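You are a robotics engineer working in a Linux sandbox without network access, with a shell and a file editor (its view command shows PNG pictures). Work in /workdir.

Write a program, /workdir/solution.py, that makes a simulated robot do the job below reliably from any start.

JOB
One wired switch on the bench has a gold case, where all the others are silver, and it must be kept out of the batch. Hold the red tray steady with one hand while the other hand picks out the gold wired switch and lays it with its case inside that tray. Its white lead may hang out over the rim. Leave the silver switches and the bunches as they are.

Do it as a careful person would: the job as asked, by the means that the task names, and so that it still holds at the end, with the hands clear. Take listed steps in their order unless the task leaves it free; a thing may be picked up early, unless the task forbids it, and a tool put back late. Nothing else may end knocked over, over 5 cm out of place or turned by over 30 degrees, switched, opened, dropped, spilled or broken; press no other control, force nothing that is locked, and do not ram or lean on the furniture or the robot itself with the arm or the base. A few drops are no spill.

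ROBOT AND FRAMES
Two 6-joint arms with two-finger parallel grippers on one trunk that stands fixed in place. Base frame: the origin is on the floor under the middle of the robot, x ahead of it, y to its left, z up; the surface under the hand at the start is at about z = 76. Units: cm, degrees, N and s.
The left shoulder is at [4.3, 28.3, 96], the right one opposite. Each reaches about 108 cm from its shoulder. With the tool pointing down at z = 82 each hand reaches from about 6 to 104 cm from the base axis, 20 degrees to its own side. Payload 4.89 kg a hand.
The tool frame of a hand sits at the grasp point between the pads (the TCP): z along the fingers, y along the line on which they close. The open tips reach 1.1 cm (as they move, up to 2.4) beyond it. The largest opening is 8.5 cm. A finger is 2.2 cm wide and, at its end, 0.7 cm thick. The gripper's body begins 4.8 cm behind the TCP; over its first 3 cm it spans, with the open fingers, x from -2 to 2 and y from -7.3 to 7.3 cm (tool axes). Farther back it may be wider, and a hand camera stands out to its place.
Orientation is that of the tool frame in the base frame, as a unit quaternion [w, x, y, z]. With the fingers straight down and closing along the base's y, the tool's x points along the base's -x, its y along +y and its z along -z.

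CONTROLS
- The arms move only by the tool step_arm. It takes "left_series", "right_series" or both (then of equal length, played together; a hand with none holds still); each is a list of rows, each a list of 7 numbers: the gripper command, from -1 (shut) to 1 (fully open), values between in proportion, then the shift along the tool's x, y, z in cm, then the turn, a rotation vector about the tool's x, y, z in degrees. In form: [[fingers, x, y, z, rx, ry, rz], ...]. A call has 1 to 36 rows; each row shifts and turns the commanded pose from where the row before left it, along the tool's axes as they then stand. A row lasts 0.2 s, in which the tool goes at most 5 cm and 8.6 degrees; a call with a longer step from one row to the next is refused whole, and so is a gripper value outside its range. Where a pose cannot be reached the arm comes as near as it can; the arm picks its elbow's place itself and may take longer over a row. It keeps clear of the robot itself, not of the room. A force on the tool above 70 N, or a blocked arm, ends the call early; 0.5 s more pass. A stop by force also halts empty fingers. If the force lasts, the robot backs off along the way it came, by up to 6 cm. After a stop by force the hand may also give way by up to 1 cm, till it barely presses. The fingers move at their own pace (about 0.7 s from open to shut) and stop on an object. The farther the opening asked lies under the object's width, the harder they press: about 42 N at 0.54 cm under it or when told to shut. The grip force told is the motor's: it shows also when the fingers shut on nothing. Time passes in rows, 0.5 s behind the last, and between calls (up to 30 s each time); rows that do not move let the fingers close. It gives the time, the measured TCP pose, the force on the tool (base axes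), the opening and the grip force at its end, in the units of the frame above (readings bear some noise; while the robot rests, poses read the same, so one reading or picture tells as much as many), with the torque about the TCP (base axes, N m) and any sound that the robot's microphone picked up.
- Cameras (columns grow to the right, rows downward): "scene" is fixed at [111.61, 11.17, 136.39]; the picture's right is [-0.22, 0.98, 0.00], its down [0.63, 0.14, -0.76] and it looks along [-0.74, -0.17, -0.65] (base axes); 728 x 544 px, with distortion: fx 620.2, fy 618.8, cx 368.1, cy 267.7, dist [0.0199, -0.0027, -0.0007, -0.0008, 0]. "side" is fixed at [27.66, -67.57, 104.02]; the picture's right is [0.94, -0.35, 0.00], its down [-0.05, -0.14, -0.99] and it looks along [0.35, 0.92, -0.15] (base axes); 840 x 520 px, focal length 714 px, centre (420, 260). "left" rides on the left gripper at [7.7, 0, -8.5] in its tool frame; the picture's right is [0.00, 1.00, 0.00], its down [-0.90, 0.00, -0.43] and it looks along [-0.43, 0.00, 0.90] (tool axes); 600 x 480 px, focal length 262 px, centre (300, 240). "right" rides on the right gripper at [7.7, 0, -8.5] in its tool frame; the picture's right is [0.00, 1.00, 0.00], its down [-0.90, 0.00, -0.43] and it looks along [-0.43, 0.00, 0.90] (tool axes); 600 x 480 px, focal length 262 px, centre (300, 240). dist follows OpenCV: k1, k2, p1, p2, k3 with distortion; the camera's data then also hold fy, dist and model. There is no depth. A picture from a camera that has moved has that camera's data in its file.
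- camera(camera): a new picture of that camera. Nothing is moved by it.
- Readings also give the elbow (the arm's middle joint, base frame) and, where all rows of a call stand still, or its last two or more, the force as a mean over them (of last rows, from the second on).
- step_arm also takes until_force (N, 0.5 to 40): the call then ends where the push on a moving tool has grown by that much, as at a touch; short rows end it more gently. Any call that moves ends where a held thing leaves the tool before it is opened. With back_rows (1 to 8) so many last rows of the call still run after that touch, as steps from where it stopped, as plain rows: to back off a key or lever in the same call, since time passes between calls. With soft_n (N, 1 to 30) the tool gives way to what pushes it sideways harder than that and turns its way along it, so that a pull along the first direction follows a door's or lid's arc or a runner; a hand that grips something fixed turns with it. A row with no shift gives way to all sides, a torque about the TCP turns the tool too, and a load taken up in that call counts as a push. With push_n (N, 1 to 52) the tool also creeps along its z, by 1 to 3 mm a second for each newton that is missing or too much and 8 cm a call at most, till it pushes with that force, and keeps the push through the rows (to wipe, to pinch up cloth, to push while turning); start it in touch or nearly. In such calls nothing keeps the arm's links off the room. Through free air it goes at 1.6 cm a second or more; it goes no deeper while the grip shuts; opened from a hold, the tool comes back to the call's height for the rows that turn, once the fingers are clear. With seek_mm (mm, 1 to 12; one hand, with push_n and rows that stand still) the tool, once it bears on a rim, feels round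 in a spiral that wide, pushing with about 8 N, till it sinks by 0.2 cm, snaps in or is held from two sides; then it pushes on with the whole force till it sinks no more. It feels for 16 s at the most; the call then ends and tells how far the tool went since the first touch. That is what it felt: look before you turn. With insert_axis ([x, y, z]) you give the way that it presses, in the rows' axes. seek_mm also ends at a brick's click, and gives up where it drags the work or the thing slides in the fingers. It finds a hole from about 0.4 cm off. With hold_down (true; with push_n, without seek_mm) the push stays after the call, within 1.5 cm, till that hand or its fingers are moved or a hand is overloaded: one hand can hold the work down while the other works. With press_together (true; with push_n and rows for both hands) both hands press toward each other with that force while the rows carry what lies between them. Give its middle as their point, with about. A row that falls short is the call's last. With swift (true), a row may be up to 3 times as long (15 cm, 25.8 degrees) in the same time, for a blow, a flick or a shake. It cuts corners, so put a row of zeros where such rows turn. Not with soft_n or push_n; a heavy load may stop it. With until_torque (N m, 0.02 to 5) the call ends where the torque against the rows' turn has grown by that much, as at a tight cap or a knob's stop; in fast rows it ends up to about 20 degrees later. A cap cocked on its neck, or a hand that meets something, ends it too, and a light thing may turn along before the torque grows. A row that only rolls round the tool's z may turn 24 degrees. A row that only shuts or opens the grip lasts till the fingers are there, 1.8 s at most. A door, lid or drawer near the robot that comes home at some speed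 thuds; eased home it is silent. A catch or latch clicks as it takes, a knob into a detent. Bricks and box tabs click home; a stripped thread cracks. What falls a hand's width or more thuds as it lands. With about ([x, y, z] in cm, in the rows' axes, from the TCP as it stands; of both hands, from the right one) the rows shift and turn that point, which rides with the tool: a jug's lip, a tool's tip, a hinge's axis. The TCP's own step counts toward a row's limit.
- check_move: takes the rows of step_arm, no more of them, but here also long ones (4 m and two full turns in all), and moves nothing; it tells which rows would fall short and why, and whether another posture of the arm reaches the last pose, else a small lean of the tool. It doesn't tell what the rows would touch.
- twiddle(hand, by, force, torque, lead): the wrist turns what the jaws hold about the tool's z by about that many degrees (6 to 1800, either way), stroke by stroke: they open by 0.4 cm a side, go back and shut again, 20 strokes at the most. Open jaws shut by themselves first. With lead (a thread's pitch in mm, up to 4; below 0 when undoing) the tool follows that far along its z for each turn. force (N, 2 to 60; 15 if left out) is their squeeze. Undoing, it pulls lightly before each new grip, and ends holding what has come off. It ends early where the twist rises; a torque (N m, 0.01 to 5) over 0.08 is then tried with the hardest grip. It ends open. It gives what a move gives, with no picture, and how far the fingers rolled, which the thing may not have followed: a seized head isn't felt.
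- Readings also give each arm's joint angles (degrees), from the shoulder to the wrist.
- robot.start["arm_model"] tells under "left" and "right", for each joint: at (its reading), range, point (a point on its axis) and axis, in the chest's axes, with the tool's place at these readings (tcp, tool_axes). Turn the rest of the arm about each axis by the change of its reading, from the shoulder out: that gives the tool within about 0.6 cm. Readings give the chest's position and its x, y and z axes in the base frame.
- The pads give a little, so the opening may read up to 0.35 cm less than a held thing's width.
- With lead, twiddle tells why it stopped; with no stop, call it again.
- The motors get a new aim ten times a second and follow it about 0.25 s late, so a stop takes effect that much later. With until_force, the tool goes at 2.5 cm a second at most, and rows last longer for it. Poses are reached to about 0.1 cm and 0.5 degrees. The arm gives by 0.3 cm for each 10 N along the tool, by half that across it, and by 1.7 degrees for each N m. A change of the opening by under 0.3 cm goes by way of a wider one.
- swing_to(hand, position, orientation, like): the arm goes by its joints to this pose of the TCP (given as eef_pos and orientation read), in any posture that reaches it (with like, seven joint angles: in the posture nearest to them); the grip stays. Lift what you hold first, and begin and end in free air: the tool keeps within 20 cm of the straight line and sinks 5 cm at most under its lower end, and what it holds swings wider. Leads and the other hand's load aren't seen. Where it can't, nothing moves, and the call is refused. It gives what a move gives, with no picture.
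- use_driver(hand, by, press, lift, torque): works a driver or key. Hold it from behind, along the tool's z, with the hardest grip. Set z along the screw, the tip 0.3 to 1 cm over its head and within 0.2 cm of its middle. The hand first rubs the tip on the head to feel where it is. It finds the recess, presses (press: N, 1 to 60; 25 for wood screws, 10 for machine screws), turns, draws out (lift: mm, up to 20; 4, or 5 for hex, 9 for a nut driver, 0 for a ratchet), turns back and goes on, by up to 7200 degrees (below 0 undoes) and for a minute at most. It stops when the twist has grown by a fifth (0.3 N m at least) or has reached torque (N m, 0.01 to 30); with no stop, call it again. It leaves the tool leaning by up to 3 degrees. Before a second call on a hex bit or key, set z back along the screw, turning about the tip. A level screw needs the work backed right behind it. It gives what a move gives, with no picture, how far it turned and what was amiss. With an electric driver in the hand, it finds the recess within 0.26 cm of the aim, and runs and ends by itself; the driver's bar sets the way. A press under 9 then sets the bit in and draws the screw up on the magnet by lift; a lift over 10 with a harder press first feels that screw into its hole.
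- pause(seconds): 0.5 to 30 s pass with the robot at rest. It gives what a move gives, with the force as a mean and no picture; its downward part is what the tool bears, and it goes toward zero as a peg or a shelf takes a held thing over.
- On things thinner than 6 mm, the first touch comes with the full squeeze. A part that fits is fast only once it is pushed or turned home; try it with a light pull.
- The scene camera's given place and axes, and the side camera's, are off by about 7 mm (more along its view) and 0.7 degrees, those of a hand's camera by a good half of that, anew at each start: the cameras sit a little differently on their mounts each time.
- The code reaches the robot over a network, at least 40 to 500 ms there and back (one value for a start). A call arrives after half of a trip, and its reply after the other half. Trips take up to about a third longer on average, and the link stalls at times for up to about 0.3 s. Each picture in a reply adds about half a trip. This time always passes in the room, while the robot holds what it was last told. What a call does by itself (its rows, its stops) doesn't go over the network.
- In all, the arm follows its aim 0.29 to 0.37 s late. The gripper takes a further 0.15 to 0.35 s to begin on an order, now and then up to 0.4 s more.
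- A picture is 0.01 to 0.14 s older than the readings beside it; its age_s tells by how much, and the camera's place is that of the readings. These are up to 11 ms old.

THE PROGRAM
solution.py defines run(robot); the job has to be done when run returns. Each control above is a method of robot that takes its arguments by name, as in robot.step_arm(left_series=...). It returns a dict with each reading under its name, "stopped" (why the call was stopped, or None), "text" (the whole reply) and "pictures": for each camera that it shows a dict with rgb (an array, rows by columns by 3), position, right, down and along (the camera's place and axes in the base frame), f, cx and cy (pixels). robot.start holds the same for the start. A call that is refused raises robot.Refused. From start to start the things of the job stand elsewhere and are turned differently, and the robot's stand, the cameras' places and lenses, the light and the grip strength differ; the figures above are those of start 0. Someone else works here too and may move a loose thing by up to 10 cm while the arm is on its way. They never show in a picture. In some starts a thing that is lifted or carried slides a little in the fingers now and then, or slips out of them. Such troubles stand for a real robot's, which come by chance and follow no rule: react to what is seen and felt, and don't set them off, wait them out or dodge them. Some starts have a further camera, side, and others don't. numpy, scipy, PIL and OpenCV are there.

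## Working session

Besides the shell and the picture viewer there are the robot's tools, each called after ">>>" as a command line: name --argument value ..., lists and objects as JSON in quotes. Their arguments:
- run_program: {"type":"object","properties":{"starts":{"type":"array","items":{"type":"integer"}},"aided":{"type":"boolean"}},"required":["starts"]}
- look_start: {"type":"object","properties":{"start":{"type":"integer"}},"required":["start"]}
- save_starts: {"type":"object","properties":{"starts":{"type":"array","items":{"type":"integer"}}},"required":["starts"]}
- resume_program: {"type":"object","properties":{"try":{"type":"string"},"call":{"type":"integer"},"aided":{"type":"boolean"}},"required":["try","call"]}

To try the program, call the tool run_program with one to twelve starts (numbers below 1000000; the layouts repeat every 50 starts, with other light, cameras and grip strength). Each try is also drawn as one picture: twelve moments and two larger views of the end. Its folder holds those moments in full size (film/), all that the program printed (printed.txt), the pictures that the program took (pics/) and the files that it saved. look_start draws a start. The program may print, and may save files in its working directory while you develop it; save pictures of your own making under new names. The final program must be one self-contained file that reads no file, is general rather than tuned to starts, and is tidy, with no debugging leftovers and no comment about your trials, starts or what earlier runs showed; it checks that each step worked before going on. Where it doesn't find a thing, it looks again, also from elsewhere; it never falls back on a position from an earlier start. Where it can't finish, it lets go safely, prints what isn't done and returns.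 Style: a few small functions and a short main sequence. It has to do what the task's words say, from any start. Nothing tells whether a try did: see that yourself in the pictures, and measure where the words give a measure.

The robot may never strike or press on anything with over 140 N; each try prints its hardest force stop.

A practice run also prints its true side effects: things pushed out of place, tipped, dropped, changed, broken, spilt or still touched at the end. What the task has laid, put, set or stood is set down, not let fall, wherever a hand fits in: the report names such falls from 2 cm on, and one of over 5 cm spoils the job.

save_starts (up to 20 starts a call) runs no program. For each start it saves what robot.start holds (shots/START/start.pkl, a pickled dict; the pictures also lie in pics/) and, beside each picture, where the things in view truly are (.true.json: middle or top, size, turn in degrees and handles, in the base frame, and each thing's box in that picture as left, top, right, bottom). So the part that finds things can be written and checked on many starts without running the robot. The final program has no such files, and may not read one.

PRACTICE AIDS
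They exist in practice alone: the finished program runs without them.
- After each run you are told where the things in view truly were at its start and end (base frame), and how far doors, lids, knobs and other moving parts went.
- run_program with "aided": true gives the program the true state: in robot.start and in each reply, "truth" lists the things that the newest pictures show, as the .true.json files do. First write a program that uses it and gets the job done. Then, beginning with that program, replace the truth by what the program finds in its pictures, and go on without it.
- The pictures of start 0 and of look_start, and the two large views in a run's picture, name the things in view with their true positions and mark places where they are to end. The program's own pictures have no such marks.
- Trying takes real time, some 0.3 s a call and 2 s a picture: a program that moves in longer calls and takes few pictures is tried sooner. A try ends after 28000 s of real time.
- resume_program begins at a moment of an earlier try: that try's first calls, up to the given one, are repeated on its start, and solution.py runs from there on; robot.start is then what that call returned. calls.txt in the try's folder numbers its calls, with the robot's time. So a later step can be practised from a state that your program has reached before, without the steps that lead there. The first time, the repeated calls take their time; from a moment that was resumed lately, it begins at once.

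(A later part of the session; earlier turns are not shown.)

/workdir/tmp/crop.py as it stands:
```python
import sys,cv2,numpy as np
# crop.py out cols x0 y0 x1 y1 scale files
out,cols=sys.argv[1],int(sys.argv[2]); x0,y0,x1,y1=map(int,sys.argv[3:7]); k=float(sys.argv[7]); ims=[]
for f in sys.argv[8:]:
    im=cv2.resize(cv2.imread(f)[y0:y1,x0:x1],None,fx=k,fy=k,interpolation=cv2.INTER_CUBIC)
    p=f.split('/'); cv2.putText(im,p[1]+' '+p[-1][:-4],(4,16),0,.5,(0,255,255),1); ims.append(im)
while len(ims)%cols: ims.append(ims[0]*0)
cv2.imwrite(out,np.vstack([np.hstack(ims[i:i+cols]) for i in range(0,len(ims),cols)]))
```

View /workdir/tmp/a.png

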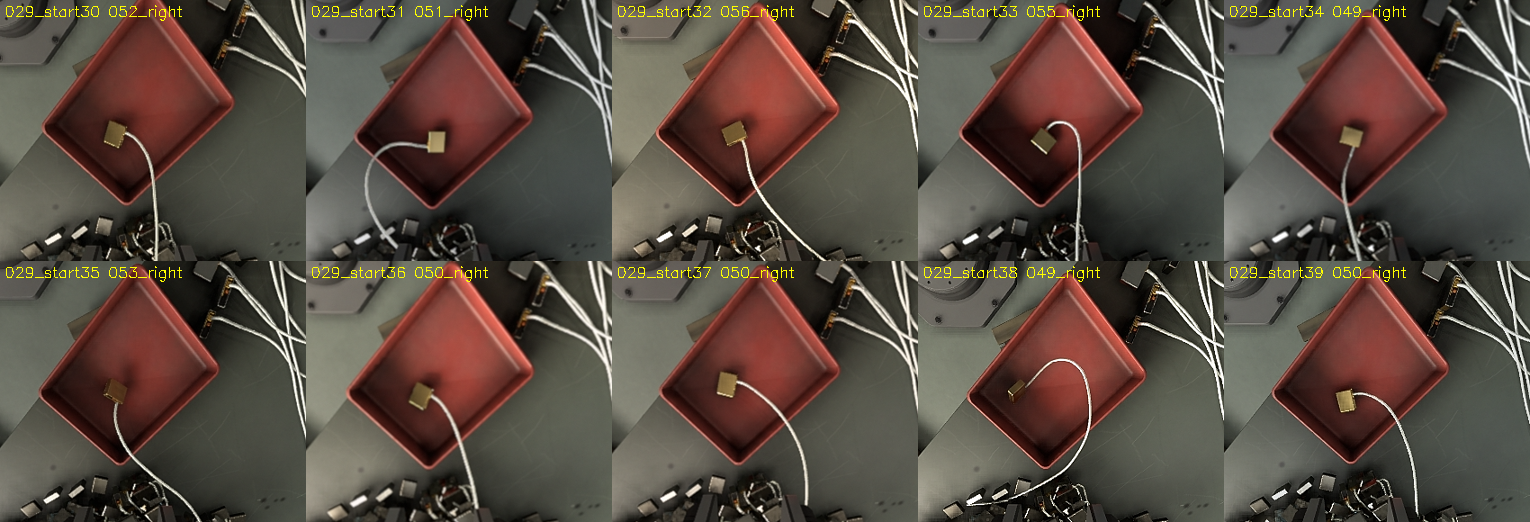

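```bash
cd /workdir && cmp solution.py main.py && wc -l solution.py && cat solution.py
```

```text
395 solution.py
"""The left hand holds the red tray while the right hand lays the gold wired switch in it.

Units are cm and degrees. Places on the bench are complex numbers, x + iy in the base frame.
"""
from collections import namedtuple

import cv2
import numpy as np
from scipy.spatial.transform import Rotation

BENCH, TRAY_FLOOR, CASE_TOP, RIM = 76.0, 76.3, 76.8, 80.0   # heights
TRAY_LENGTH, TRAY_WIDTH = 15.0, 12.0
TIP = 2.3                   # reach of the nearly shut fingertips beyond the TCP
OPENING = 3.6               # of the fingers, before and after a grip
TRAVEL = 97.0               # height of the TCP that clears everything on the bench
SKIM = RIM + TIP + 0.6      # height of the TCP that just takes the fingertips over the rim
REACH = 87.5                # of an upright hand, from the axis of the arm's first joint
YAWS = range(-135, 186, 5)  # that the picking hand's wrist allows
GRIP_TURNS = [0, 90, 15, -15, 75, 105, 30, -30, 60, 120, 45, -45]   # best first; 0 takes the case by its ends
PIXELS = 14                 # per cm, in a top view
# A hand as balls, [x, y, z, radius] in its tool frame: fingers, knuckles, body, wrist, camera.
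HAND_SHAPE = np.array([[0, -1.5, 0.5, 1.8], [0, 1.5, 0.5, 1.8], [0, -4.4, -5.2, 2.3], [0, 4.4, -5.2, 2.3],
                       [0, 0, -4.5, 3.2], [0, 0, -9.5, 4.6], [-4.3, 0, -10.2, 3.0], [0, 0, -16, 4.8],
                       [0, 0, -23, 6.5], [8.3, 0, -9.9, 2.2], [5.2, 0, -11.5, 1.5]])

# yaw 0 has the hand's camera toward the robot; lean is a vector, in degrees, toward which the wrist tips.
Pose = namedtuple('Pose', 'at z yaw lean', defaults=[0.0, 0j])
Patch = namedtuple('Patch', 'at yaw length width fill mottle')


class Unfinished(Exception):
    """A step of the job could not be done."""


def heading(degrees):
    return np.exp(1j * np.radians(degrees))


def wrap(degrees, period=360):
    return (degrees + period / 2) % period - period / 2


# ---------------------------------------------------------------- seeing

def top_view(picture, near, z, reach):
    """The picture as seen on the level plane at height z; columns run along x, rows along y."""
    steps = np.arange(2 * reach * PIXELS) / PIXELS - reach
    x, y = np.meshgrid(near.real + steps, near.imag + steps)
    rays = np.dstack([x, y, np.full_like(x, z)]) - picture['position']
    depth = np.maximum(rays @ picture['along'], 1e-3)
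    columns = picture['cx'] - 0.5 + picture['f'] * (rays @ picture['right']) / depth
    rows = picture['cy'] - 0.5 + picture['f'] * (rays @ picture['down']) / depth
    return cv2.remap(picture['rgb'], columns.astype('f4'), rows.astype('f4'), cv2.INTER_LINEAR)


def tints(rgb):
    """How red and how yellow each pixel is, whatever its brightness."""
    level = np.log(cv2.GaussianBlur(rgb.astype('f4'), (0, 0), 0.8) + 12)
    return level[..., 0] - level[..., 1], level[..., 1] - level[..., 2]


def morph(mask, operation, size):
    return cv2.morphologyEx(mask, operation, cv2.getStructuringElement(cv2.MORPH_ELLIPSE, (size, size)))


def patches(picture, is_colour, near, z, reach, speck):
    """Rectangles round the patches of a colour on a level plane, bridging white leads and ignoring specks (pixels)."""
    red, yellow = tints(picture['rgb'])
    grey = (abs(red) < 0.15) & (abs(yellow) < 0.25)
    cast = np.median(red[grey]), np.median(yellow[grey])
    view = top_view(picture, near, z, reach)
    red, yellow = tints(view)
    coloured = morph(is_colour(red - cast[0], yellow - cast[1]).astype('u1'), cv2.MORPH_OPEN, speck)
    mask = coloured | morph(coloured, cv2.MORPH_CLOSE, 19) & (view.min(axis=2) > 110)
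    mask = morph(morph(mask, cv2.MORPH_CLOSE, 7), cv2.MORPH_OPEN, 7)
    found = []
    for outline in cv2.findContours(mask, cv2.RETR_EXTERNAL, cv2.CHAIN_APPROX_SIMPLE)[0]:
        middle, (a, b), angle = cv2.minAreaRect(outline)
        core = cv2.fillPoly(np.zeros_like(mask), [cv2.boxPoints((middle, (0.6 * a, 0.6 * b), angle)).astype('i4')], 1)
        dark, light = np.percentile(view[..., 1][core > 0], [20, 80]) + 12
        found.append(Patch(near + complex(*middle) / PIXELS - reach * (1 + 1j), angle + 90 * (b > a),
                           (max(a, b) + 1) / PIXELS, (min(a, b) + 1) / PIXELS,
                           cv2.contourArea(outline) / max(a * b, 1), light / dark - 1))
    return found


def see_tray(picture, near, reach=20):
    """The tray's rim, or None. Its yaw is that of its short side, pointing away from the robot."""
    reds = patches(picture, lambda red, yellow: (red > 0.4) & (yellow < 0.3), near, RIM, reach, speck=15)
    trays = [p._replace(yaw=wrap(p.yaw - 90, 180)) for p in reds if 7 < p.width and p.length < 25]
    return max(trays, key=lambda p: p.length * p.width * p.fill, default=None)


def gold_patches(picture, near, reach):
    return patches(picture, lambda red, yellow: (yellow > 0.19) & (red > 0.03), near, CASE_TOP, reach, speck=3)


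def see_case(picture, near, reach=12):
    """The gold case, or None. The brass terminals of silver switches are smaller than its face, and mottled."""
    cases = [p for p in gold_patches(picture, near, reach) if p.length < 3.8 and p.width < 3.2
             and (p.length > 2.2 and p.width > 1.75 and p.fill > 0.77
                  or p.length > 1.8 and p.width > 0.7 and p.fill > 0.8 and p.mottle < 0.3)]
    return max(cases, key=lambda p: p.length * p.width * p.fill / (1 + p.mottle), default=None)


def off_tray(at, tray):
    """The way from the nearest point of the tray to a place; 0 for a place within the rim."""
    local = (at - tray.at) / heading(tray.yaw)
    nearest = complex(np.clip(local.real, -TRAY_WIDTH / 2, TRAY_WIDTH / 2),
                      np.clip(local.imag, -TRAY_LENGTH / 2, TRAY_LENGTH / 2))
    return (local - nearest) * heading(tray.yaw)


# ---------------------------------------------------------------- moving

def frame(pose):
    """Position and orientation of the tool at a pose."""
    lean = Rotation.from_rotvec([-pose.lean.imag, pose.lean.real, 0], degrees=True)
    return (np.array([pose.at.real, pose.at.imag, pose.z]),
            lean * Rotation.from_euler('yz', [180, pose.yaw], degrees=True))


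def poses_between(start, goal, pace):
    """Even steps from one pose to another, the last of them the goal."""
    way = Pose(*(b - a for a, b in zip(start, goal)))
    count = int(max(np.hypot(abs(way.at), way.z) / pace, (abs(way.yaw) + abs(way.lean)) / 8)) + 1
    return [Pose(*(a + d * i / count for a, d in zip(start, way))) for i in range(1, count + 1)]


def clearance(pose, other):
    """The gap between two hands at these poses."""
    a, b = (position + turn.apply(HAND_SHAPE[:, :3]) for position, turn in (frame(pose), frame(other)))
    return (np.linalg.norm(a[:, None] - b, axis=2) - HAND_SHAPE[:, 3] - HAND_SHAPE[:, 3:]).min()


class Hand:
    def __init__(self, robot, side):
        self.robot, self.side, self.other = robot, side, None
        self.reading = robot.start
        self.opening = OPENING
        self.pose = self.measured(0.0)

    @property
    def width(self):
        return self.reading[self.side + '_grip_width']

    @property
    def holds_case(self):
        return self.opening == 0 and self.width > 0.5

    def measured(self, yaw_near):
        x, y, z = self.reading[self.side + '_eef_pos']
        turn = Rotation.from_quat(np.roll(self.reading[self.side + '_orientation'], -1))
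        wrist = complex(*turn.apply([0, 0, -1])[:2])
        leaning = Pose(complex(x, y), z, 0.0, np.degrees(np.arcsin(abs(wrist))) * np.exp(1j * np.angle(wrist)))
        yaw = (turn.inv() * frame(leaning)[1]).as_rotvec(degrees=True)[2]
        return leaning._replace(yaw=yaw_near + wrap(yaw - yaw_near))

    def lean_to_reach(self, at):
        """The lean toward the shoulder that brings a far place within reach."""
        way = complex(*self.robot.start['arm_model'][self.side]['point'][0][:2]) - at
        return way / abs(way) * np.clip(3 * (abs(way) - REACH), 0, 35)

    def picture(self, camera=None):
        camera = camera or self.side
        return self.robot.camera(camera=camera)['pictures'][camera]

    def step(self, rows, **options):
        rows = [[self.opening / 4.25 - 1, *map(float, row)] for row in rows]
        self.reading = self.robot.step_arm(**{self.side + '_series': rows}, **options)
        return not self.reading['stopped']

    def fingers(self, opening):
        self.opening = opening
        self.step([np.zeros(6)])
        return self.width

    def move(self, *goals, pace=3.0, **options):
        """Go straight from pose to pose, at most pace cm a row. False if the hand was stopped or did not get there."""
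        path = [self.measured(self.pose.yaw)]
        for goal in goals:
            path += poses_between(path[-1], goal, pace)
        gaps = [clearance(pose, self.other.pose) for pose in path]
        if min(gaps) < min(gaps[0] - 0.1, 0.3) and 'until_force' not in options:
            return False
        frames = [frame(pose) for pose in path]
        rows = [[*r0.inv().apply(p1 - p0), *(r0.inv() * r1).as_rotvec(degrees=True)]
                for (p0, r0), (p1, r1) in zip(frames, frames[1:])]
        for first in range(0, len(rows), 36):
            finished = self.step(rows[first:first + 36], **options)
            aim = path[min(first + 36, len(rows))]
            self.pose = self.measured((path[first].yaw + aim.yaw) / 2)
            if not finished or np.hypot(abs(self.pose.at - aim.at), self.pose.z - aim.z) > 0.8:
                return False
        self.pose = goals[-1]
        return True

    def hover(self, at, z, yaw=0.0):
        return self.move(Pose(at, z, yaw, self.lean_to_reach(at)))

    def to_height(self, z, **options):
        return self.move(self.pose._replace(z=z), **options)

    def touch_down(self):
        """Sink gently toward the bench until the hand meets something."""
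        if self.pose.z < BENCH + TIP + 1.2 or self.to_height(BENCH + TIP + 1.2, pace=0.5, until_force=3):
            self.to_height(BENCH + TIP - 1, pace=0.25, until_force=3)


# ---------------------------------------------------------------- finding

def look_down(hand, see, at, z, yaw, ahead):
    """Bring the TCP so far ahead of a thing and return the thing as the hand's camera sees it, or None."""
    for _ in range(4):
        thing = hand.hover(at + ahead * heading(yaw), z, yaw) and see(hand.picture(), at)
        if not thing or abs(thing.at - at) < 2:
            return thing or None
        at = thing.at


def measure(hand, see, at, z, yaws):
    """Locate a thing from two headings of the hand, which cancels the mounting error of its camera."""
    for ahead in 6, 0:
        views = {}
        for yaw in yaws:
            thing = look_down(hand, see, at, z, yaw, ahead)
            if not thing:
                continue
            for earlier_yaw, earlier in views.items():
                skew, turn = wrap(earlier.yaw - thing.yaw, 180), heading(yaw - earlier_yaw)
                if abs(thing.at - earlier.at) < 2 and abs(skew) < 15:
                    return thing._replace(at=(earlier.at * turn - thing.at) / (turn - 1), yaw=thing.yaw + skew / 2)
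            at, views[yaw] = thing.at, thing


def sightings(hand, see, spots):
    """Rough places of a thing: from the fixed camera first, then from the hand's camera over each spot."""
    thing = see(hand.picture('scene'), spots[0], 35)
    if thing:
        yield thing.at
    for spot in spots:
        thing = hand.hover(spot + 4, TRAVEL) and see(hand.picture(), spot, 30)
        if thing:
            yield thing.at


def find_case(picker, tray):
    """The gold case outside the tray, or None."""
    for at in sightings(picker, see_case, [tray.at + step for step in (10, 18, 10 + 12j, 10 - 12j, -2 - 8j)]):
        case = measure(picker, see_case, at, TRAVEL - 5, (-45, -135, 45))
        if case and off_tray(case.at, tray):
            return case


def lies_inside(picker, tray):
    """Whether the case is seen within the tray's rim from above."""
    for yaw, ahead in (-45, 6), (-135, 1), (0, 1):
        if picker.hover(tray.at + ahead * heading(yaw), TRAVEL, yaw):
            picture = picker.picture()
            rim = see_tray(picture, tray.at) or tray
            if any(p.length > 1.3 and not off_tray(p.at, rim) for p in gold_patches(picture, tray.at, 12)):
                return True
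    return False


# ---------------------------------------------------------------- the steps of the job

def let_go(hand):
    """Set down the case if it is held, open the fingers and lift the hand away."""
    if hand.holds_case:
        hand.touch_down()
    hand.fingers(OPENING)
    if hand.pose.z < TRAVEL:
        hand.to_height(max(hand.pose.z, RIM + 7), pace=1.5)
        hand.to_height(TRAVEL)


def withdraw(hand):
    let_go(hand)
    hand.hover(60 + (32j if hand.side == 'left' else -32j), TRAVEL + 5)


def still_there(holder, tray):
    now = see_tray(holder.picture(), tray.at)
    return now and abs(now.at - tray.at) < 2


def pinch_tray(holder, tray):
    """Pinch the tray's near wall, leaning away to the left to leave room for the other hand."""
    ahead = heading(tray.yaw)
    grip = Pose(tray.at + (0.15 - TRAY_WIDTH / 2 + 3.7j) * ahead, RIM - 0.2, tray.yaw + 90, 50j * ahead)
    return (holder.move(grip._replace(z=RIM + 7)) and still_there(holder, tray)
            and holder.move(grip, pace=0.5, until_force=4)
            and 0.12 < holder.fingers(0) < 0.5 and still_there(holder, tray))


def hold_tray(holder):
    for _ in range(3):
        for at in sightings(holder, see_tray, [60, 60 + 20j, 60 - 10j, 72]):
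            tray = measure(holder, see_tray, at, TRAVEL, (0, 90, -90))
            whole = tray and abs(tray.length - TRAY_LENGTH) < 1.5 and abs(tray.width - TRAY_WIDTH) < 1.5
            if whole and pinch_tray(holder, tray):
                return tray
            let_go(holder)
    raise Unfinished('the red tray was not found or could not be gripped')


def first_free(poses, holder):
    """The first of these poses to which the hand can sink without coming near the other hand."""
    for pose in poses:
        if all(clearance(pose._replace(z=z), holder.pose) > 0.9 for z in np.arange(pose.z, TRAVEL)):
            return pose
    raise Unfinished('there is no room for the hand that picks the switch')


def grips(picker, case, tray, turns):
    """Poses that take the case clear of the tray's wall, with the jaws so many degrees off its length."""
    away = off_tray(case.at, tray)
    gap, away = abs(away), away / abs(away)
    on_edge = case.width < 1.6
    for axis in case.yaw + 90 * on_edge + turns:
        local = away / heading(axis)
        along, across = abs(local.real), abs(local.imag)
        overlap = along * (OPENING / 2 + 1.75) + across * 1.3 - gap     # of a finger and the rim
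        shift = np.clip(overlap, 0, 0.3 + 0.3 * across)
        tilt = np.degrees(np.arctan2(max(overlap - shift, 0), (RIM - BENCH) * across))
        lean = np.copysign(tilt, local.imag) * heading(axis + 90) + picker.lean_to_reach(case.at)
        tips_pass = overlap - shift <= along
        if tips_pass and tilt < 25 and abs((lean / heading(axis)).real) < 8:
            yaw = wrap(axis - 45, 180) - 45     # the camera stands out low: first to the side away from the bunches
            for yaw in [yaw, yaw + 180] if yaw + 180 <= YAWS[-1] else [yaw]:
                yield Pose(case.at + away * shift + TIP * lean * np.pi / 180, BENCH + TIP, yaw, lean)


def grip_case(picker, case, tray, turns):
    """Grip the case, if it is still where it was, with the fingertips just off the bench."""
    grip = first_free(grips(picker, case, tray, turns), picker.other)
    if not (picker.move(grip._replace(z=picker.pose.z)) and picker.to_height(SKIM, until_force=4)
            and any(p.length > 1.3 and abs(p.at - case.at) < 2.2 for p in gold_patches(picker.picture(), case.at, 6))):
        return False
    picker.touch_down()
    if picker.pose.z > grip.z + 0.8:
        return False
    picker.to_height(picker.pose.z + 0.1)
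    picker.fingers(0)
    return picker.holds_case


def lay_case(picker, tray):
    """Take the case in over the far wall and down to the floor in one sweep, so that the lead drapes over the rim."""
    ahead = heading(tray.yaw)
    hang = picker.pose.z - BENCH + 0.02 * abs(picker.pose.lean)     # of the case's lowest edge under the upright TCP
    least_turned = sorted(YAWS, key=lambda yaw: abs(yaw - picker.pose.yaw))
    places = (Pose(tray.at + (0.8 - 2.2j) * ahead, TRAY_FLOOR + hang, yaw) for yaw in least_turned)
    place = first_free(places, picker.other)
    above = place._replace(z=RIM + hang + 0.6)
    outside = above._replace(at=above.at + 9 * ahead)
    landing = [place._replace(z=place.z + rise) for rise in (1.3, 0.5, 0.1)]    # ever shorter rows: ever slower
    if picker.to_height(above.z) and picker.holds_case and picker.move(outside, above, *landing):
        picker.fingers(OPENING)


def put_case_in_tray(picker, tray):
    for attempt in range(6):
        case = find_case(picker, tray)
        if not case:
            return
        gripped = grip_case(picker, case, tray, np.roll(GRIP_TURNS, -(attempt // 2)))
        if gripped:
            lay_case(picker, tray)
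        let_go(picker)
        if gripped and lies_inside(picker, tray):
            return


def run(robot):
    holder, picker = Hand(robot, 'left'), Hand(robot, 'right')
    holder.other, picker.other = picker, holder
    try:
        withdraw(picker)
        for _ in range(3):
            tray = hold_tray(holder)
            put_case_in_tray(picker, tray)
            withdraw(picker)
            withdraw(holder)
            done = lies_inside(picker, tray)
            withdraw(picker)
            if done:
                print('The gold switch lies with its case in the red tray.')
                return
        raise Unfinished('the gold switch is not seen to lie in the red tray')
    except (Unfinished, robot.Refused) as reason:
        print('Not done:', reason)
        withdraw(picker)
        withdraw(holder)
```

>>> run_program --starts '[40,41,42,43,44,45,46,47,48,49]'

```text
start 40: the program ran to its end; ended at 74 s after 42 calls; force stops 0; side effects: none; picture: runs/030_start40/film.png
truly, at the start (base frame, cm): wired switch middle [73.3, 4.9, 76.4], turned 123.0 degrees; parts tray middle [56.2, -1.0, 78.0], turned -90.0 degrees; red parts tray top [56.2, -1.0, 76.3], turned -90.0 degrees; wired switch middle [62.8, -20.4, 87.0], turned -100.0 degrees; wired switch middle [63.1, -21.3, 86.2], turned -76.0 degrees; wired switch middle [64.6, -25.6, 85.8], turned -72.0 degrees; wired switch middle [68.6, -20.2, 85.7], turned -75.0 degrees; wired switch middle [70.1, -23.5, 85.8], turned -91.0 degrees; wired switch middle [70.6, -18.9, 84.9], turned -109.0 degrees; wired switch middle [65.6, -18.1, 82.6], turned -93.0 degrees; wired switch middle [71.5, -17.4, 84.3], turned -88.0 degrees; wired switch middle [64.7, -17.5, 81.6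], turned -105.0 degrees; wired switch middle [73.0, -13.0, 85.0], turned -87.0 degrees; wired switch middle [52.4, 24.3, 76.9], turned -103.0 degrees; wired switch middle [67.9, -12.9, 81.9], turned -106.0 degrees; wired switch middle [74.4, -13.6, 84.3], turned -117.0 degrees
truly, at the end (base frame, cm): wired switch middle [57.2, -2.6, 76.9], turned 120.0 degrees; parts tray middle [56.2, -1.0, 78.0], turned -90.0 degrees; red parts tray top [56.2, -1.0, 76.3], turned -90.0 degrees; wired switch middle [64.6, -25.7, 85.8], turned -73.0 degrees; wired switch middle [61.4, -35.1, 84.2], turned -47.0 degrees; wired switch middle [62.8, -20.4, 87.0], turned -100.0 degrees; wired switch middle [63.2, -21.3, 86.2], turned -75.0 degrees; wired switch middle [70.1, -23.5, 85.8], turned -90.0 degrees; wired switch middle [62.7, -30.0, 80.5], turned -159.0 degrees; wired switch middle [68.6, -20.2, 85.6], turned -75.0 degrees; wired switch middle [70.6, -18.9, 84.9], turned -109.0 degrees; wired switch middle [65.6, -18.1, 82.6], turned -93.0 degrees; switch bunch middle [76.4, -29.1, 82.1], turned -90.0 degrees; wired switch middle [61.2, -23.7, 78.9], turned -81.0 degrees; switch lead middle [75.4, -24.1, 84.1]; white sleeve bunch middle [77.5, -34.2, 82.2], turned -88.0 degrees
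The gold switch lies with its case in the red tray.

start 41: the program ran to its end; ended at 74 s after 44 calls; force stops 0; side effects: none; picture: runs/030_start41/film.png
truly, at the start (base frame, cm): wired switch middle [74.3, 6.8, 76.4], turned 37.0 degrees; parts tray middle [61.2, -1.0, 78.0], turned -90.0 degrees; red parts tray top [61.2, -1.0, 76.3], turned -90.0 degrees; wired switch middle [67.8, -20.4, 87.0], turned -100.0 degrees; wired switch middle [68.1, -21.3, 86.2], turned -76.0 degrees; wired switch middle [69.6, -25.6, 85.8], turned -72.0 degrees; wired switch middle [75.1, -23.5, 85.8], turned -91.0 degrees; wired switch middle [73.6, -20.2, 85.7], turned -75.0 degrees; wired switch middle [75.6, -18.9, 84.9], turned -109.0 degrees; wired switch middle [76.5, -17.4, 84.3], turned -88.0 degrees; wired switch middle [70.6, -18.1, 82.6], turned -93.0 degrees; switch lead middle [80.4, -24.1, 84.1]; switch lead middle [81.4, -22.8, 84.5]; wired switch middle [69.7, -17.5, 81.6], turned -105.0 degrees; wired switch middle [78.0, -13.0, 85.0], turned -87.0 degrees; wired switch middle [66.4, -35.1, 84.3], turned -47.0 degrees
truly, at the end (base frame, cm): wired switch middle [62.9, -3.5, 77.1], turned 67.0 degrees; parts tray middle [61.5, -0.9, 78.0], turned -90.0 degrees; red parts tray top [61.5, -0.9, 76.3], turned -90.0 degrees; wired switch middle [66.4, -35.1, 84.3], turned -47.0 degrees; wired switch middle [69.6, -25.6, 85.8], turned -72.0 degrees; wired switch middle [67.8, -20.4, 87.0], turned -100.0 degrees; wired switch middle [68.1, -21.3, 86.2], turned -76.0 degrees; wired switch middle [67.7, -30.0, 80.5], turned -159.0 degrees; wired switch middle [75.1, -23.5, 85.8], turned -91.0 degrees; wired switch middle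 [73.6, -20.2, 85.7], turned -75.0 degrees; wired switch middle [66.0, -23.7, 78.9], turned -81.0 degrees; steel case middle [61.7, -31.9, 76.4], turned -110.0 degrees; wired switch middle [70.6, -18.1, 82.6], turned -93.0 degrees; wired switch middle [57.4, 24.3, 76.9], turned -103.0 degrees; wired switch middle [75.6, -18.9, 84.9], turned -109.0 degrees; wired switch middle [69.7, -17.5, 81.6], turned -105.0 degrees
The gold switch lies with its case in the red tray.

start 42: the program ran to its end; ended at 77 s after 46 calls; force stops 0; side effects: none; picture: runs/030_start42/film.png
truly, at the start (base frame, cm): wired switch middle [75.6, 9.1, 76.4], turned 26.0 degrees; parts tray middle [56.3, 4.0, 78.0], turned -90.0 degrees; red parts tray top [56.3, 4.0, 76.3], turned -90.0 degrees; wired switch middle [62.8, -15.4, 87.0], turned -100.0 degrees; wired switch middle [63.1, -16.3, 86.2], turned -76.0 degrees; wired switch middle [64.6, -20.6, 85.8], turned -72.0 degrees; wired switch middle [68.6, -15.2, 85.7], turned -75.0 degrees; wired switch middle [70.1, -18.5, 85.8], turned -91.0 degrees; wired switch middle [70.6, -13.9, 84.9], turned -109.0 degrees; wired switch middle [71.5, -12.4, 84.3], turned -88.0 degrees; wired switch middle [65.6, -13.1, 82.6], turned -93.0 degrees; switch lead middle [75.4, -19.1, 84.1]; switch lead middle [76.4, -17.8, 84.5]; wired switch middle [64.7, -12.5, 81.6], turned -105.0 degrees; wired switch middle [73.0, -8.0, 84.9], turned -87.0 degrees; wired switch middle [61.4, -30.1, 84.3], turned -47.0 degrees
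truly, at the end (base frame, cm): wired switch middle [57.1, 1.7, 77.1], turned 2.0 degrees; parts tray middle [56.2, 4.0, 78.0], turned -90.0 degrees; red parts tray top [56.2, 4.0, 76.3], turned -90.0 degrees; wired switch middle [61.4, -30.1, 84.3], turned -47.0 degrees; wired switch middle [64.6, -20.6, 85.8], turned -72.0 degrees; wired switch middle [63.1, -16.3, 86.2], turned -76.0 degrees; wired switch middle [62.8, -15.4, 87.0], turned -100.0 degrees; wired switch middle [62.7, -25.0, 80.5], turned -159.0 degrees; wired switch middle [70.1, -18.5, 85.8], turned -91.0 degrees; wired switch middle [68.6, -15.2, 85.7], turned -75.0 degrees; white sleeve bunch middle [77.5, -29.2, 82.2], turned -87.0 degrees; switch bunch middle [76.3, -24.1, 82.1], turned -90.0 degrees; wired switch middle [58.8, 23.8, 77.2], turned -154.0 degrees; wired switch middle [52.4, 29.3, 76.9], turned -103.0 degrees; steel case middle [56.7, -26.9, 76.4], turned -110.0 degrees; switch lead middle [60.1, 19.6, 78.5]
The gold switch lies with its case in the red tray.

start 43: the program ran to its end; ended at 69 s after 42 calls; force stops 0; side effects: none; picture: runs/030_start43/film.png
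truly, at the start (base frame, cm): wired switch middle [68.7, 2.0, 76.4], turned 92.0 degrees; parts tray middle [56.2, -1.0, 78.0], turned -90.0 degrees; red parts tray top [56.2, -1.0, 76.3], turned -90.0 degrees; wired switch middle [62.8, -20.4, 87.0], turned -100.0 degrees; wired switch middle [64.6, -25.6, 85.8], turned -72.0 degrees; wired switch middle [63.1, -21.3, 86.2], turned -76.0 degrees; wired switch middle [70.1, -23.5, 85.8], turned -91.0 degrees; wired switch middle [68.6, -20.2, 85.7], turned -75.0 degrees; wired switch middle [70.6, -18.9, 84.9], turned -109.0 degrees; wired switch middle [61.4, -35.1, 84.3], turned -47.0 degrees; wired switch middle [65.6, -18.1, 82.6], turned -93.0 degrees; wired switch middle [71.5, -17.4, 84.3], turned -88.0 degrees; wired switch middle [62.7, -30.0, 80.5], turned -159.0 degrees; wired switch middle [64.7, -17.5, 81.6], turned -105.0 degrees; switch lead middle [75.4, -24.1, 84.1]; wired switch middle [61.0, -23.7, 78.9], turned -81.0 degrees
truly, at the end (base frame, cm): wired switch middle [57.1, -2.8, 76.9], turned 88.0 degrees; parts tray middle [56.3, -1.0, 78.0], turned -90.0 degrees; red parts tray top [56.3, -1.0, 76.3], turned -90.0 degrees; wired switch middle [64.6, -25.7, 85.8], turned -72.0 degrees; wired switch middle [61.4, -35.1, 84.2], turned -47.0 degrees; wired switch middle [62.8, -20.4, 87.0], turned -100.0 degrees; wired switch middle [63.2, -21.3, 86.2], turned -75.0 degrees; wired switch middle [70.1, -23.5, 85.8], turned -91.0 degrees; wired switch middle [62.7, -30.0, 80.5], turned -159.0 degrees; wired switch middle [68.6, -20.2, 85.6], turned -75.0 degrees; wired switch middle [70.6, -18.9, 84.9], turned -109.0 degrees; wired switch middle [65.6, -18.1, 82.6], turned -93.0 degrees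; switch bunch middle [76.4, -29.1, 82.1], turned -90.0 degrees; wired switch middle [61.0, -23.7, 78.9], turned -81.0 degrees; white sleeve bunch middle [77.5, -34.2, 82.2], turned -87.0 degrees; switch lead middle [75.4, -24.1, 84.1]
The gold switch lies with its case in the red tray.

start 44: the program ran to its end; ended at 86 s after 46 calls; force stops 0; side effects: none; picture: runs/030_start44/film.png
truly, at the start (base frame, cm): wired switch middle [73.2, 2.6, 76.4], turned -29.0 degrees; parts tray middle [56.2, -1.0, 78.0], turned -90.0 degrees; red parts tray top [56.2, -1.0, 76.3], turned -90.0 degrees; wired switch middle [62.8, -20.4, 87.0], turned -100.0 degrees; wired switch middle [63.1, -21.2, 86.2], turned -76.0 degrees; wired switch middle [64.6, -25.6, 85.8], turned -72.0 degrees; wired switch middle [58.8, 18.8, 77.2], turned -153.0 degrees; wired switch middle [68.6, -20.2, 85.7], turned -75.0 degrees; wired switch middle [52.4, 24.3, 76.9], turned -103.0 degrees; wired switch middle [56.2, 14.9, 76.9], turned -65.0 degrees; wired switch middle [52.9, 14.6, 77.2], turned -148.0 degrees; wired switch middle [65.6, -18.1, 82.6], turned -93.0 degrees; wired switch middle [53.0, 17.7, 76.4], turned -89.0 degrees; wired switch middle [70.1, -23.5, 85.8], turned -91.0 degrees; wired switch middle [64.7, -17.5, 81.6], turned -105.0 degrees; wired switch middle [57.5, 11.2, 76.9], turned -60.0 degrees
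truly, at the end (base frame, cm): wired switch middle [57.0, -3.2, 76.9], turned -35.0 degrees; parts tray middle [55.9, -1.0, 78.0], turned -90.0 degrees; red parts tray top [55.9, -1.0, 76.3], turned -90.0 degrees; wired switch middle [64.6, -25.7, 85.8], turned -72.0 degrees; wired switch middle [61.4, -35.1, 84.2], turned -47.0 degrees; wired switch middle [62.8, -20.4, 87.0], turned -101.0 degrees; wired switch middle [63.2, -21.2, 86.2], turned -75.0 degrees; wired switch middle [70.1, -23.5, 85.8], turned -90.0 degrees; wired switch middle [62.7, -30.0, 80.5], turned -159.0 degrees; wired switch middle [68.6, -20.2, 85.6], turned -75.0 degrees; wired switch middle [70.6, -18.9, 84.9], turned -109.0 degrees; wired switch middle [65.6, -18.1, 82.6], turned -93.0 degrees; wired switch middle [61.1, -23.7, 78.9], turned -81.0 degrees; switch bunch middle [76.4, -29.1, 82.1], turned -90.0 degrees; switch lead middle [75.4, -24.1, 84.1]; white sleeve bunch middle [77.5, -34.2, 82.2], turned -88.0 degrees
The gold switch lies with its case in the red tray.

start 45: the program ran to its end; ended at 82 s after 42 calls; force stops 0; side effects: none; picture: runs/030_start45/film.png
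truly, at the start (base frame, cm): wired switch middle [72.7, 11.0, 76.4], turned 125.0 degrees; parts tray middle [56.2, 4.0, 78.0], turned -90.0 degrees; red parts tray top [56.2, 4.0, 76.3], turned -90.0 degrees; wired switch middle [62.8, -15.4, 87.0], turned -100.0 degrees; wired switch middle [63.1, -16.2, 86.2], turned -76.0 degrees; wired switch middle [64.6, -20.6, 85.8], turned -72.0 degrees; wired switch middle [61.4, -30.1, 84.3], turned -47.0 degrees; wired switch middle [68.6, -15.2, 85.7], turned -75.0 degrees; wired switch middle [70.1, -18.5, 85.8], turned -91.0 degrees; wired switch middle [65.6, -13.1, 82.6], turned -93.0 degrees; wired switch middle [70.6, -13.9, 84.9], turned -109.0 degrees; wired switch middle [64.7, -12.5, 81.6], turned -105.0 degrees; wired switch middle [62.7, -25.0, 80.5], turned -159.0 degrees; wired switch middle [61.0, -18.7, 78.9], turned -81.0 degrees; clear sleeve middle [69.4, 41.5, 76.1]; clear sleeve middle [70.5, 38.5, 76.1]
truly, at the end (base frame, cm): wired switch middle [57.3, 2.3, 77.0], turned 123.0 degrees; parts tray middle [56.4, 4.0, 78.0], turned -90.0 degrees; red parts tray top [56.4, 4.0, 76.3], turned -90.0 degrees; wired switch middle [61.4, -30.1, 84.2], turned -47.0 degrees; wired switch middle [64.6, -20.7, 85.8], turned -72.0 degrees; wired switch middle [63.2, -16.3, 86.2], turned -75.0 degrees; wired switch middle [62.8, -15.4, 87.0], turned -100.0 degrees; wired switch middle [62.7, -25.0, 80.5], turned -159.0 degrees; wired switch middle [70.1, -18.5, 85.8], turned -90.0 degrees; white sleeve bunch middle [77.5, -29.2, 82.2], turned -87.0 degrees; wired switch middle [68.6, -15.2, 85.7], turned -75.0 degrees; switch bunch middle [76.4, -24.1, 82.1], turned -90.0 degrees; wired switch middle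 [58.8, 23.8, 77.2], turned -153.0 degrees; wired switch middle [52.4, 29.3, 76.9], turned -103.0 degrees; steel case middle [56.7, -26.9, 76.4], turned -110.0 degrees; wired switch middle [61.1, -18.7, 78.9], turned -81.0 degrees
The gold switch lies with its case in the red tray.

start 46: the program ran to its end; ended at 86 s after 42 calls; force stops 0; side effects: none; picture: runs/030_start46/film.png
truly, at the start (base frame, cm): wired switch middle [73.1, 4.7, 76.4], turned 108.0 degrees; parts tray middle [56.2, -1.0, 78.0], turned -90.0 degrees; red parts tray top [56.2, -1.0, 76.3], turned -90.0 degrees; wired switch middle [62.8, -20.4, 87.0], turned -100.0 degrees; wired switch middle [63.1, -21.3, 86.2], turned -76.0 degrees; wired switch middle [68.6, -20.2, 85.7], turned -75.0 degrees; wired switch middle [64.6, -25.6, 85.8], turned -72.0 degrees; wired switch middle [70.1, -23.5, 85.8], turned -91.0 degrees; wired switch middle [70.6, -18.9, 84.9], turned -109.0 degrees; wired switch middle [65.6, -18.1, 82.6], turned -93.0 degrees; wired switch middle [71.5, -17.4, 84.3], turned -88.0 degrees; wired switch middle [73.0, -13.0, 84.9], turned -87.0 degrees; wired switch middle [64.7, -17.5, 81.6], turned -105.0 degrees; wired switch middle [67.9, -12.9, 81.9], turned -106.0 degrees; wired switch middle [74.4, -13.6, 84.3], turned -117.0 degrees; wired switch middle [68.0, -13.0, 81.1], turned -112.0 degrees
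truly, at the end (base frame, cm): wired switch middle [57.9, -2.9, 77.4], turned 120.0 degrees; parts tray middle [56.3, -1.0, 78.0], turned -90.0 degrees; red parts tray top [56.3, -1.0, 76.3], turned -90.0 degrees; wired switch middle [64.6, -25.6, 85.8], turned -72.0 degrees; wired switch middle [61.4, -35.1, 84.3], turned -47.0 degrees; wired switch middle [62.8, -20.4, 87.0], turned -100.0 degrees; wired switch middle [63.2, -21.2, 86.2], turned -76.0 degrees; wired switch middle [70.1, -23.5, 85.8], turned -91.0 degrees; wired switch middle [62.7, -30.0, 80.5], turned -159.0 degrees; wired switch middle [68.6, -20.2, 85.7], turned -75.0 degrees; wired switch middle [70.6, -18.9, 84.9], turned -109.0 degrees; wired switch middle [65.6, -18.1, 82.6], turned -93.0 degrees; switch bunch middle [76.3, -29.1, 82.1], turned -90.0 degrees; wired switch middle [61.0, -23.7, 78.9], turned -81.0 degrees; switch lead middle [75.4, -24.1, 84.1]; white sleeve bunch middle [77.5, -34.2, 82.2], turned -87.0 degrees
The gold switch lies with its case in the red tray.

start 47: the program ran to its end; ended at 71 s after 44 calls; force stops 0; side effects: none; picture: runs/030_start47/film.png
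truly, at the start (base frame, cm): wired switch middle [74.2, 2.2, 76.4], turned -40.0 degrees; parts tray middle [56.2, -1.0, 78.0], turned -90.0 degrees; red parts tray top [56.2, -1.0, 76.3], turned -90.0 degrees; wired switch middle [62.8, -20.4, 87.0], turned -100.0 degrees; wired switch middle [63.1, -21.3, 86.2], turned -76.0 degrees; wired switch middle [64.6, -25.6, 85.8], turned -72.0 degrees; wired switch middle [68.6, -20.2, 85.7], turned -75.0 degrees; wired switch middle [65.6, -18.1, 82.6], turned -93.0 degrees; wired switch middle [64.7, -17.5, 81.6], turned -105.0 degrees; wired switch middle [70.1, -23.5, 85.8], turned -91.0 degrees; wired switch middle [70.6, -18.9, 84.9], turned -109.0 degrees; wired switch middle [67.9, -12.9, 81.9], turned -106.0 degrees; wired switch middle [71.5, -17.4, 84.3], turned -88.0 degrees; wired switch middle [52.4, 24.3, 76.9], turned -103.0 degrees; wired switch middle [73.0, -13.0, 84.9], turned -87.0 degrees; wired switch middle [68.0, -13.0, 81.1], turned -112.0 degrees
truly, at the end (base frame, cm): wired switch middle [56.6, -3.5, 77.1], turned -33.0 degrees; parts tray middle [56.4, -1.0, 78.0], turned -90.0 degrees; red parts tray top [56.4, -1.0, 76.3], turned -90.0 degrees; wired switch middle [64.6, -25.6, 85.8], turned -72.0 degrees; wired switch middle [61.4, -35.1, 84.3], turned -47.0 degrees; wired switch middle [62.8, -20.4, 87.0], turned -100.0 degrees; wired switch middle [63.1, -21.3, 86.2], turned -76.0 degrees; wired switch middle [70.1, -23.5, 85.8], turned -91.0 degrees; wired switch middle [62.7, -30.0, 80.5], turned -159.0 degrees; wired switch middle [68.6, -20.2, 85.7], turned -75.0 degrees; wired switch middle [70.6, -18.9, 84.9], turned -109.0 degrees; switch bunch middle [76.3, -29.1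, 82.1], turned -90.0 degrees; wired switch middle [65.6, -18.1, 82.6], turned -93.0 degrees; wired switch middle [61.0, -23.7, 78.9], turned -81.0 degrees; white sleeve bunch middle [77.5, -34.2, 82.2], turned -87.0 degrees; switch lead middle [75.4, -24.1, 84.1]
The gold switch lies with its case in the red tray.

start 48: the program ran to its end; ended at 74 s after 42 calls; force stops 0; side effects: none; picture: runs/030_start48/film.png
truly, at the start (base frame, cm): wired switch middle [79.4, -4.9, 76.4], turned 69.0 degrees; parts tray middle [61.2, -6.0, 78.0], turned -90.0 degrees; red parts tray top [61.2, -6.0, 76.3], turned -90.0 degrees; wired switch middle [69.6, -30.6, 85.8], turned -72.0 degrees; wired switch middle [67.7, -25.4, 87.0], turned -100.0 degrees; wired switch middle [68.1, -26.3, 86.2], turned -76.0 degrees; wired switch middle [66.4, -40.1, 84.3], turned -47.0 degrees; wired switch middle [75.1, -28.5, 85.8], turned -91.0 degrees; wired switch middle [73.6, -25.2, 85.7], turned -75.0 degrees; wired switch middle [67.7, -35.0, 80.5], turned -159.0 degrees; wired switch middle [70.6, -23.1, 82.6], turned -93.0 degrees; wired switch middle [75.6, -23.9, 84.9], turned -109.0 degrees; wired switch middle [66.0, -28.7, 78.9], turned -81.0 degrees; wired switch middle [69.7, -22.5, 81.6], turned -105.0 degrees; wired switch middle [76.5, -22.4, 84.3], turned -88.0 degrees; switch lead middle [80.4, -29.1, 84.1]
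truly, at the end (base frame, cm): wired switch middle [62.8, -8.7, 77.1], turned 65.0 degrees; parts tray middle [61.2, -6.0, 78.0], turned -90.0 degrees; red parts tray top [61.2, -6.0, 76.3], turned -90.0 degrees; wired switch middle [67.7, -25.4, 87.0], turned -100.0 degrees; wired switch middle [68.1, -26.3, 86.2], turned -76.0 degrees; wired switch middle [69.6, -30.6, 85.8], turned -72.0 degrees; wired switch middle [66.4, -40.1, 84.3], turned -47.0 degrees; wired switch middle [73.6, -25.2, 85.7], turned -75.0 degrees; wired switch middle [75.1, -28.5, 85.8], turned -91.0 degrees; wired switch middle [67.7, -35.0, 80.5], turned -159.0 degrees; wired switch middle [70.6, -23.1, 82.6], turned -93.0 degrees; wired switch middle [66.0, -28.7, 78.9], turned -81.0 degrees; wired switch middle [75.6, -23.9, 84.9], turned -109.0 degrees; wired switch middle [69.7, -22.5, 81.6], turned -105.0 degrees; wired switch middle [76.5, -22.4, 84.3], turned -88.0 degrees; steel case middle [63.3, -28.7, 76.4], turned -106.0 degrees
The gold switch lies with its case in the red tray.

start 49: the program ran to its end; ended at 82 s after 46 calls; force stops 0; side effects: none; picture: runs/030_start49/film.png
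truly, at the start (base frame, cm): wired switch middle [80.8, 5.8, 76.4], turned 97.0 degrees; parts tray middle [61.2, -1.0, 78.0], turned -90.0 degrees; red parts tray top [61.2, -1.0, 76.3], turned -90.0 degrees; wired switch middle [67.8, -20.4, 87.0], turned -100.0 degrees; wired switch middle [68.1, -21.3, 86.2], turned -76.0 degrees; wired switch middle [69.6, -25.6, 85.8], turned -72.0 degrees; wired switch middle [66.4, -35.1, 84.3], turned -47.0 degrees; wired switch middle [67.7, -30.0, 80.5], turned -159.0 degrees; wired switch middle [66.0, -23.7, 78.9], turned -81.0 degrees; wired switch middle [73.6, -20.2, 85.7], turned -75.0 degrees; wired switch middle [70.6, -18.1, 82.6], turned -93.0 degrees; wired switch middle [69.7, -17.5, 81.6], turned -105.0 degrees; wired switch middle [75.1, -23.5, 85.8], turned -91.0 degrees; steel case middle [63.3, -23.7, 76.4], turned -106.0 degrees; steel case middle [61.7, -31.9, 76.4], turned -110.0 degrees; wired switch middle [57.4, 24.3, 76.9], turned -103.0 degrees
truly, at the end (base frame, cm): wired switch middle [62.2, -3.1, 76.8], turned 97.0 degrees; parts tray middle [61.2, -1.0, 78.0], turned -90.0 degrees; red parts tray top [61.2, -1.0, 76.3], turned -90.0 degrees; wired switch middle [66.4, -35.1, 84.3], turned -47.0 degrees; wired switch middle [69.6, -25.7, 85.8], turned -72.0 degrees; wired switch middle [67.8, -20.4, 87.0], turned -101.0 degrees; wired switch middle [68.2, -21.3, 86.2], turned -75.0 degrees; wired switch middle [67.7, -30.0, 80.5], turned -159.0 degrees; wired switch middle [75.1, -23.5, 85.8], turned -90.0 degrees; wired switch middle [73.6, -20.2, 85.7], turned -75.0 degrees; wired switch middle [66.1, -23.7, 78.9], turned -81.0 degrees; steel case middle [61.7, -31.9, 76.4],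 turned -110.0 degrees; wired switch middle [70.6, -18.1, 82.6], turned -93.0 degrees; wired switch middle [57.4, 24.3, 76.9], turned -103.0 degrees; wired switch middle [75.6, -18.9, 84.9], turned -109.0 degrees; wired switch middle [69.6, -17.5, 81.6], turned -105.0 degrees
The gold switch lies with its case in the red tray.
```

```bash
cd /workdir && python3 tmp/crop.py tmp/a.png 5 150 0 490 290 0.9 $(for d in runs/030_*; do ls $d/pics/*_right.png | sort -V | tail -1; done); for d in runs/030_*; do echo "== $d"; cat $d/printed.txt; grep -ci "left the\|slip\|thud" $d/calls.txt; done; cat runs/030_start42/calls.txt | cut -c1-200
```

```text
== runs/030_start40
The gold switch lies with its case in the red tray.
0
== runs/030_start41
The gold switch lies with its case in the red tray.
0
== runs/030_start42
The gold switch lies with its case in the red tray.
0
== runs/030_start43
The gold switch lies with its case in the red tray.
0
== runs/030_start44
The gold switch lies with its case in the red tray.
0
== runs/030_start45
The gold switch lies with its case in the red tray.
0
== runs/030_start46
The gold switch lies with its case in the red tray.
0
== runs/030_start47
The gold switch lies with its case in the red tray.
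0
== runs/030_start48
The gold switch lies with its case in the red tray.
0
== runs/030_start49
The gold switch lies with its case in the red tray.
0
1 1.4 s step_arm
2 3.4 s step_arm
3 3.5 s camera
4 6.8 s step_arm
5 7.0 s camera
6 8.1 s step_arm
7 8.2 s camera
8 11.5 s step_arm
9 11.7 s camera
10 14.1 s step_arm
11 14.3 s camera
12 18.2 s step_arm
13 19.7 s step_arm
14 19.9 s camera
15 20.2 s camera
16 24.3 s step_arm
17 24.5 s camera
18 25.6 s step_arm
19 25.7 s camera
20 29.0 s step_arm
21 29.1 s camera
22 32.0 s step_arm
23 36.4 s step_arm
24 36.5 s camera
25 38.8 s step_arm
26 40.8 s step_arm
27 41.8 s step_arm
28 43.3 s step_arm
29 44.5 s step_arm
30 47.6 s step_arm
31 49.4 s step_arm
32 50.4 s step_arm
33 52.3 s step_arm
34 53.9 s step_arm
35 55.6 s step_arm
36 55.7 s camera
37 56.9 s step_arm
38 59.9 s step_arm
39 61.5 s step_arm
40 63.3 s step_arm
41 64.8 s step_arm
42 69.2 s step_arm
43 72.2 s step_arm
44 72.4 s camera
45 73.5 s step_arm
46 76.5 s step_arm
```

View /workdir/tmp/a.png

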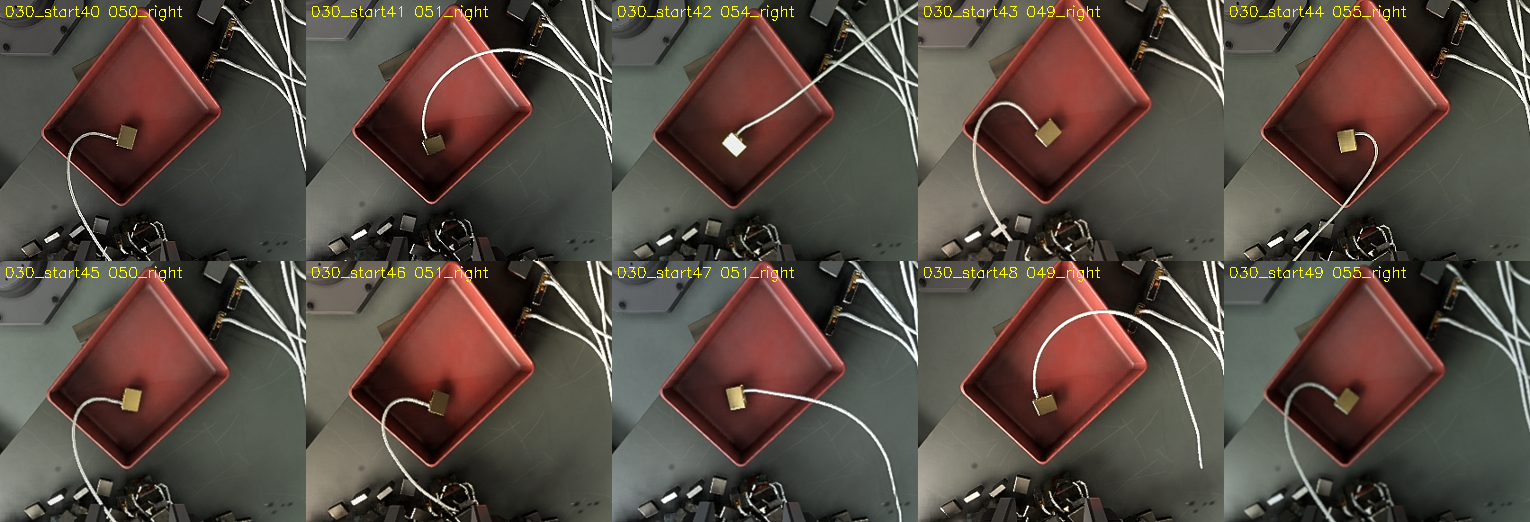

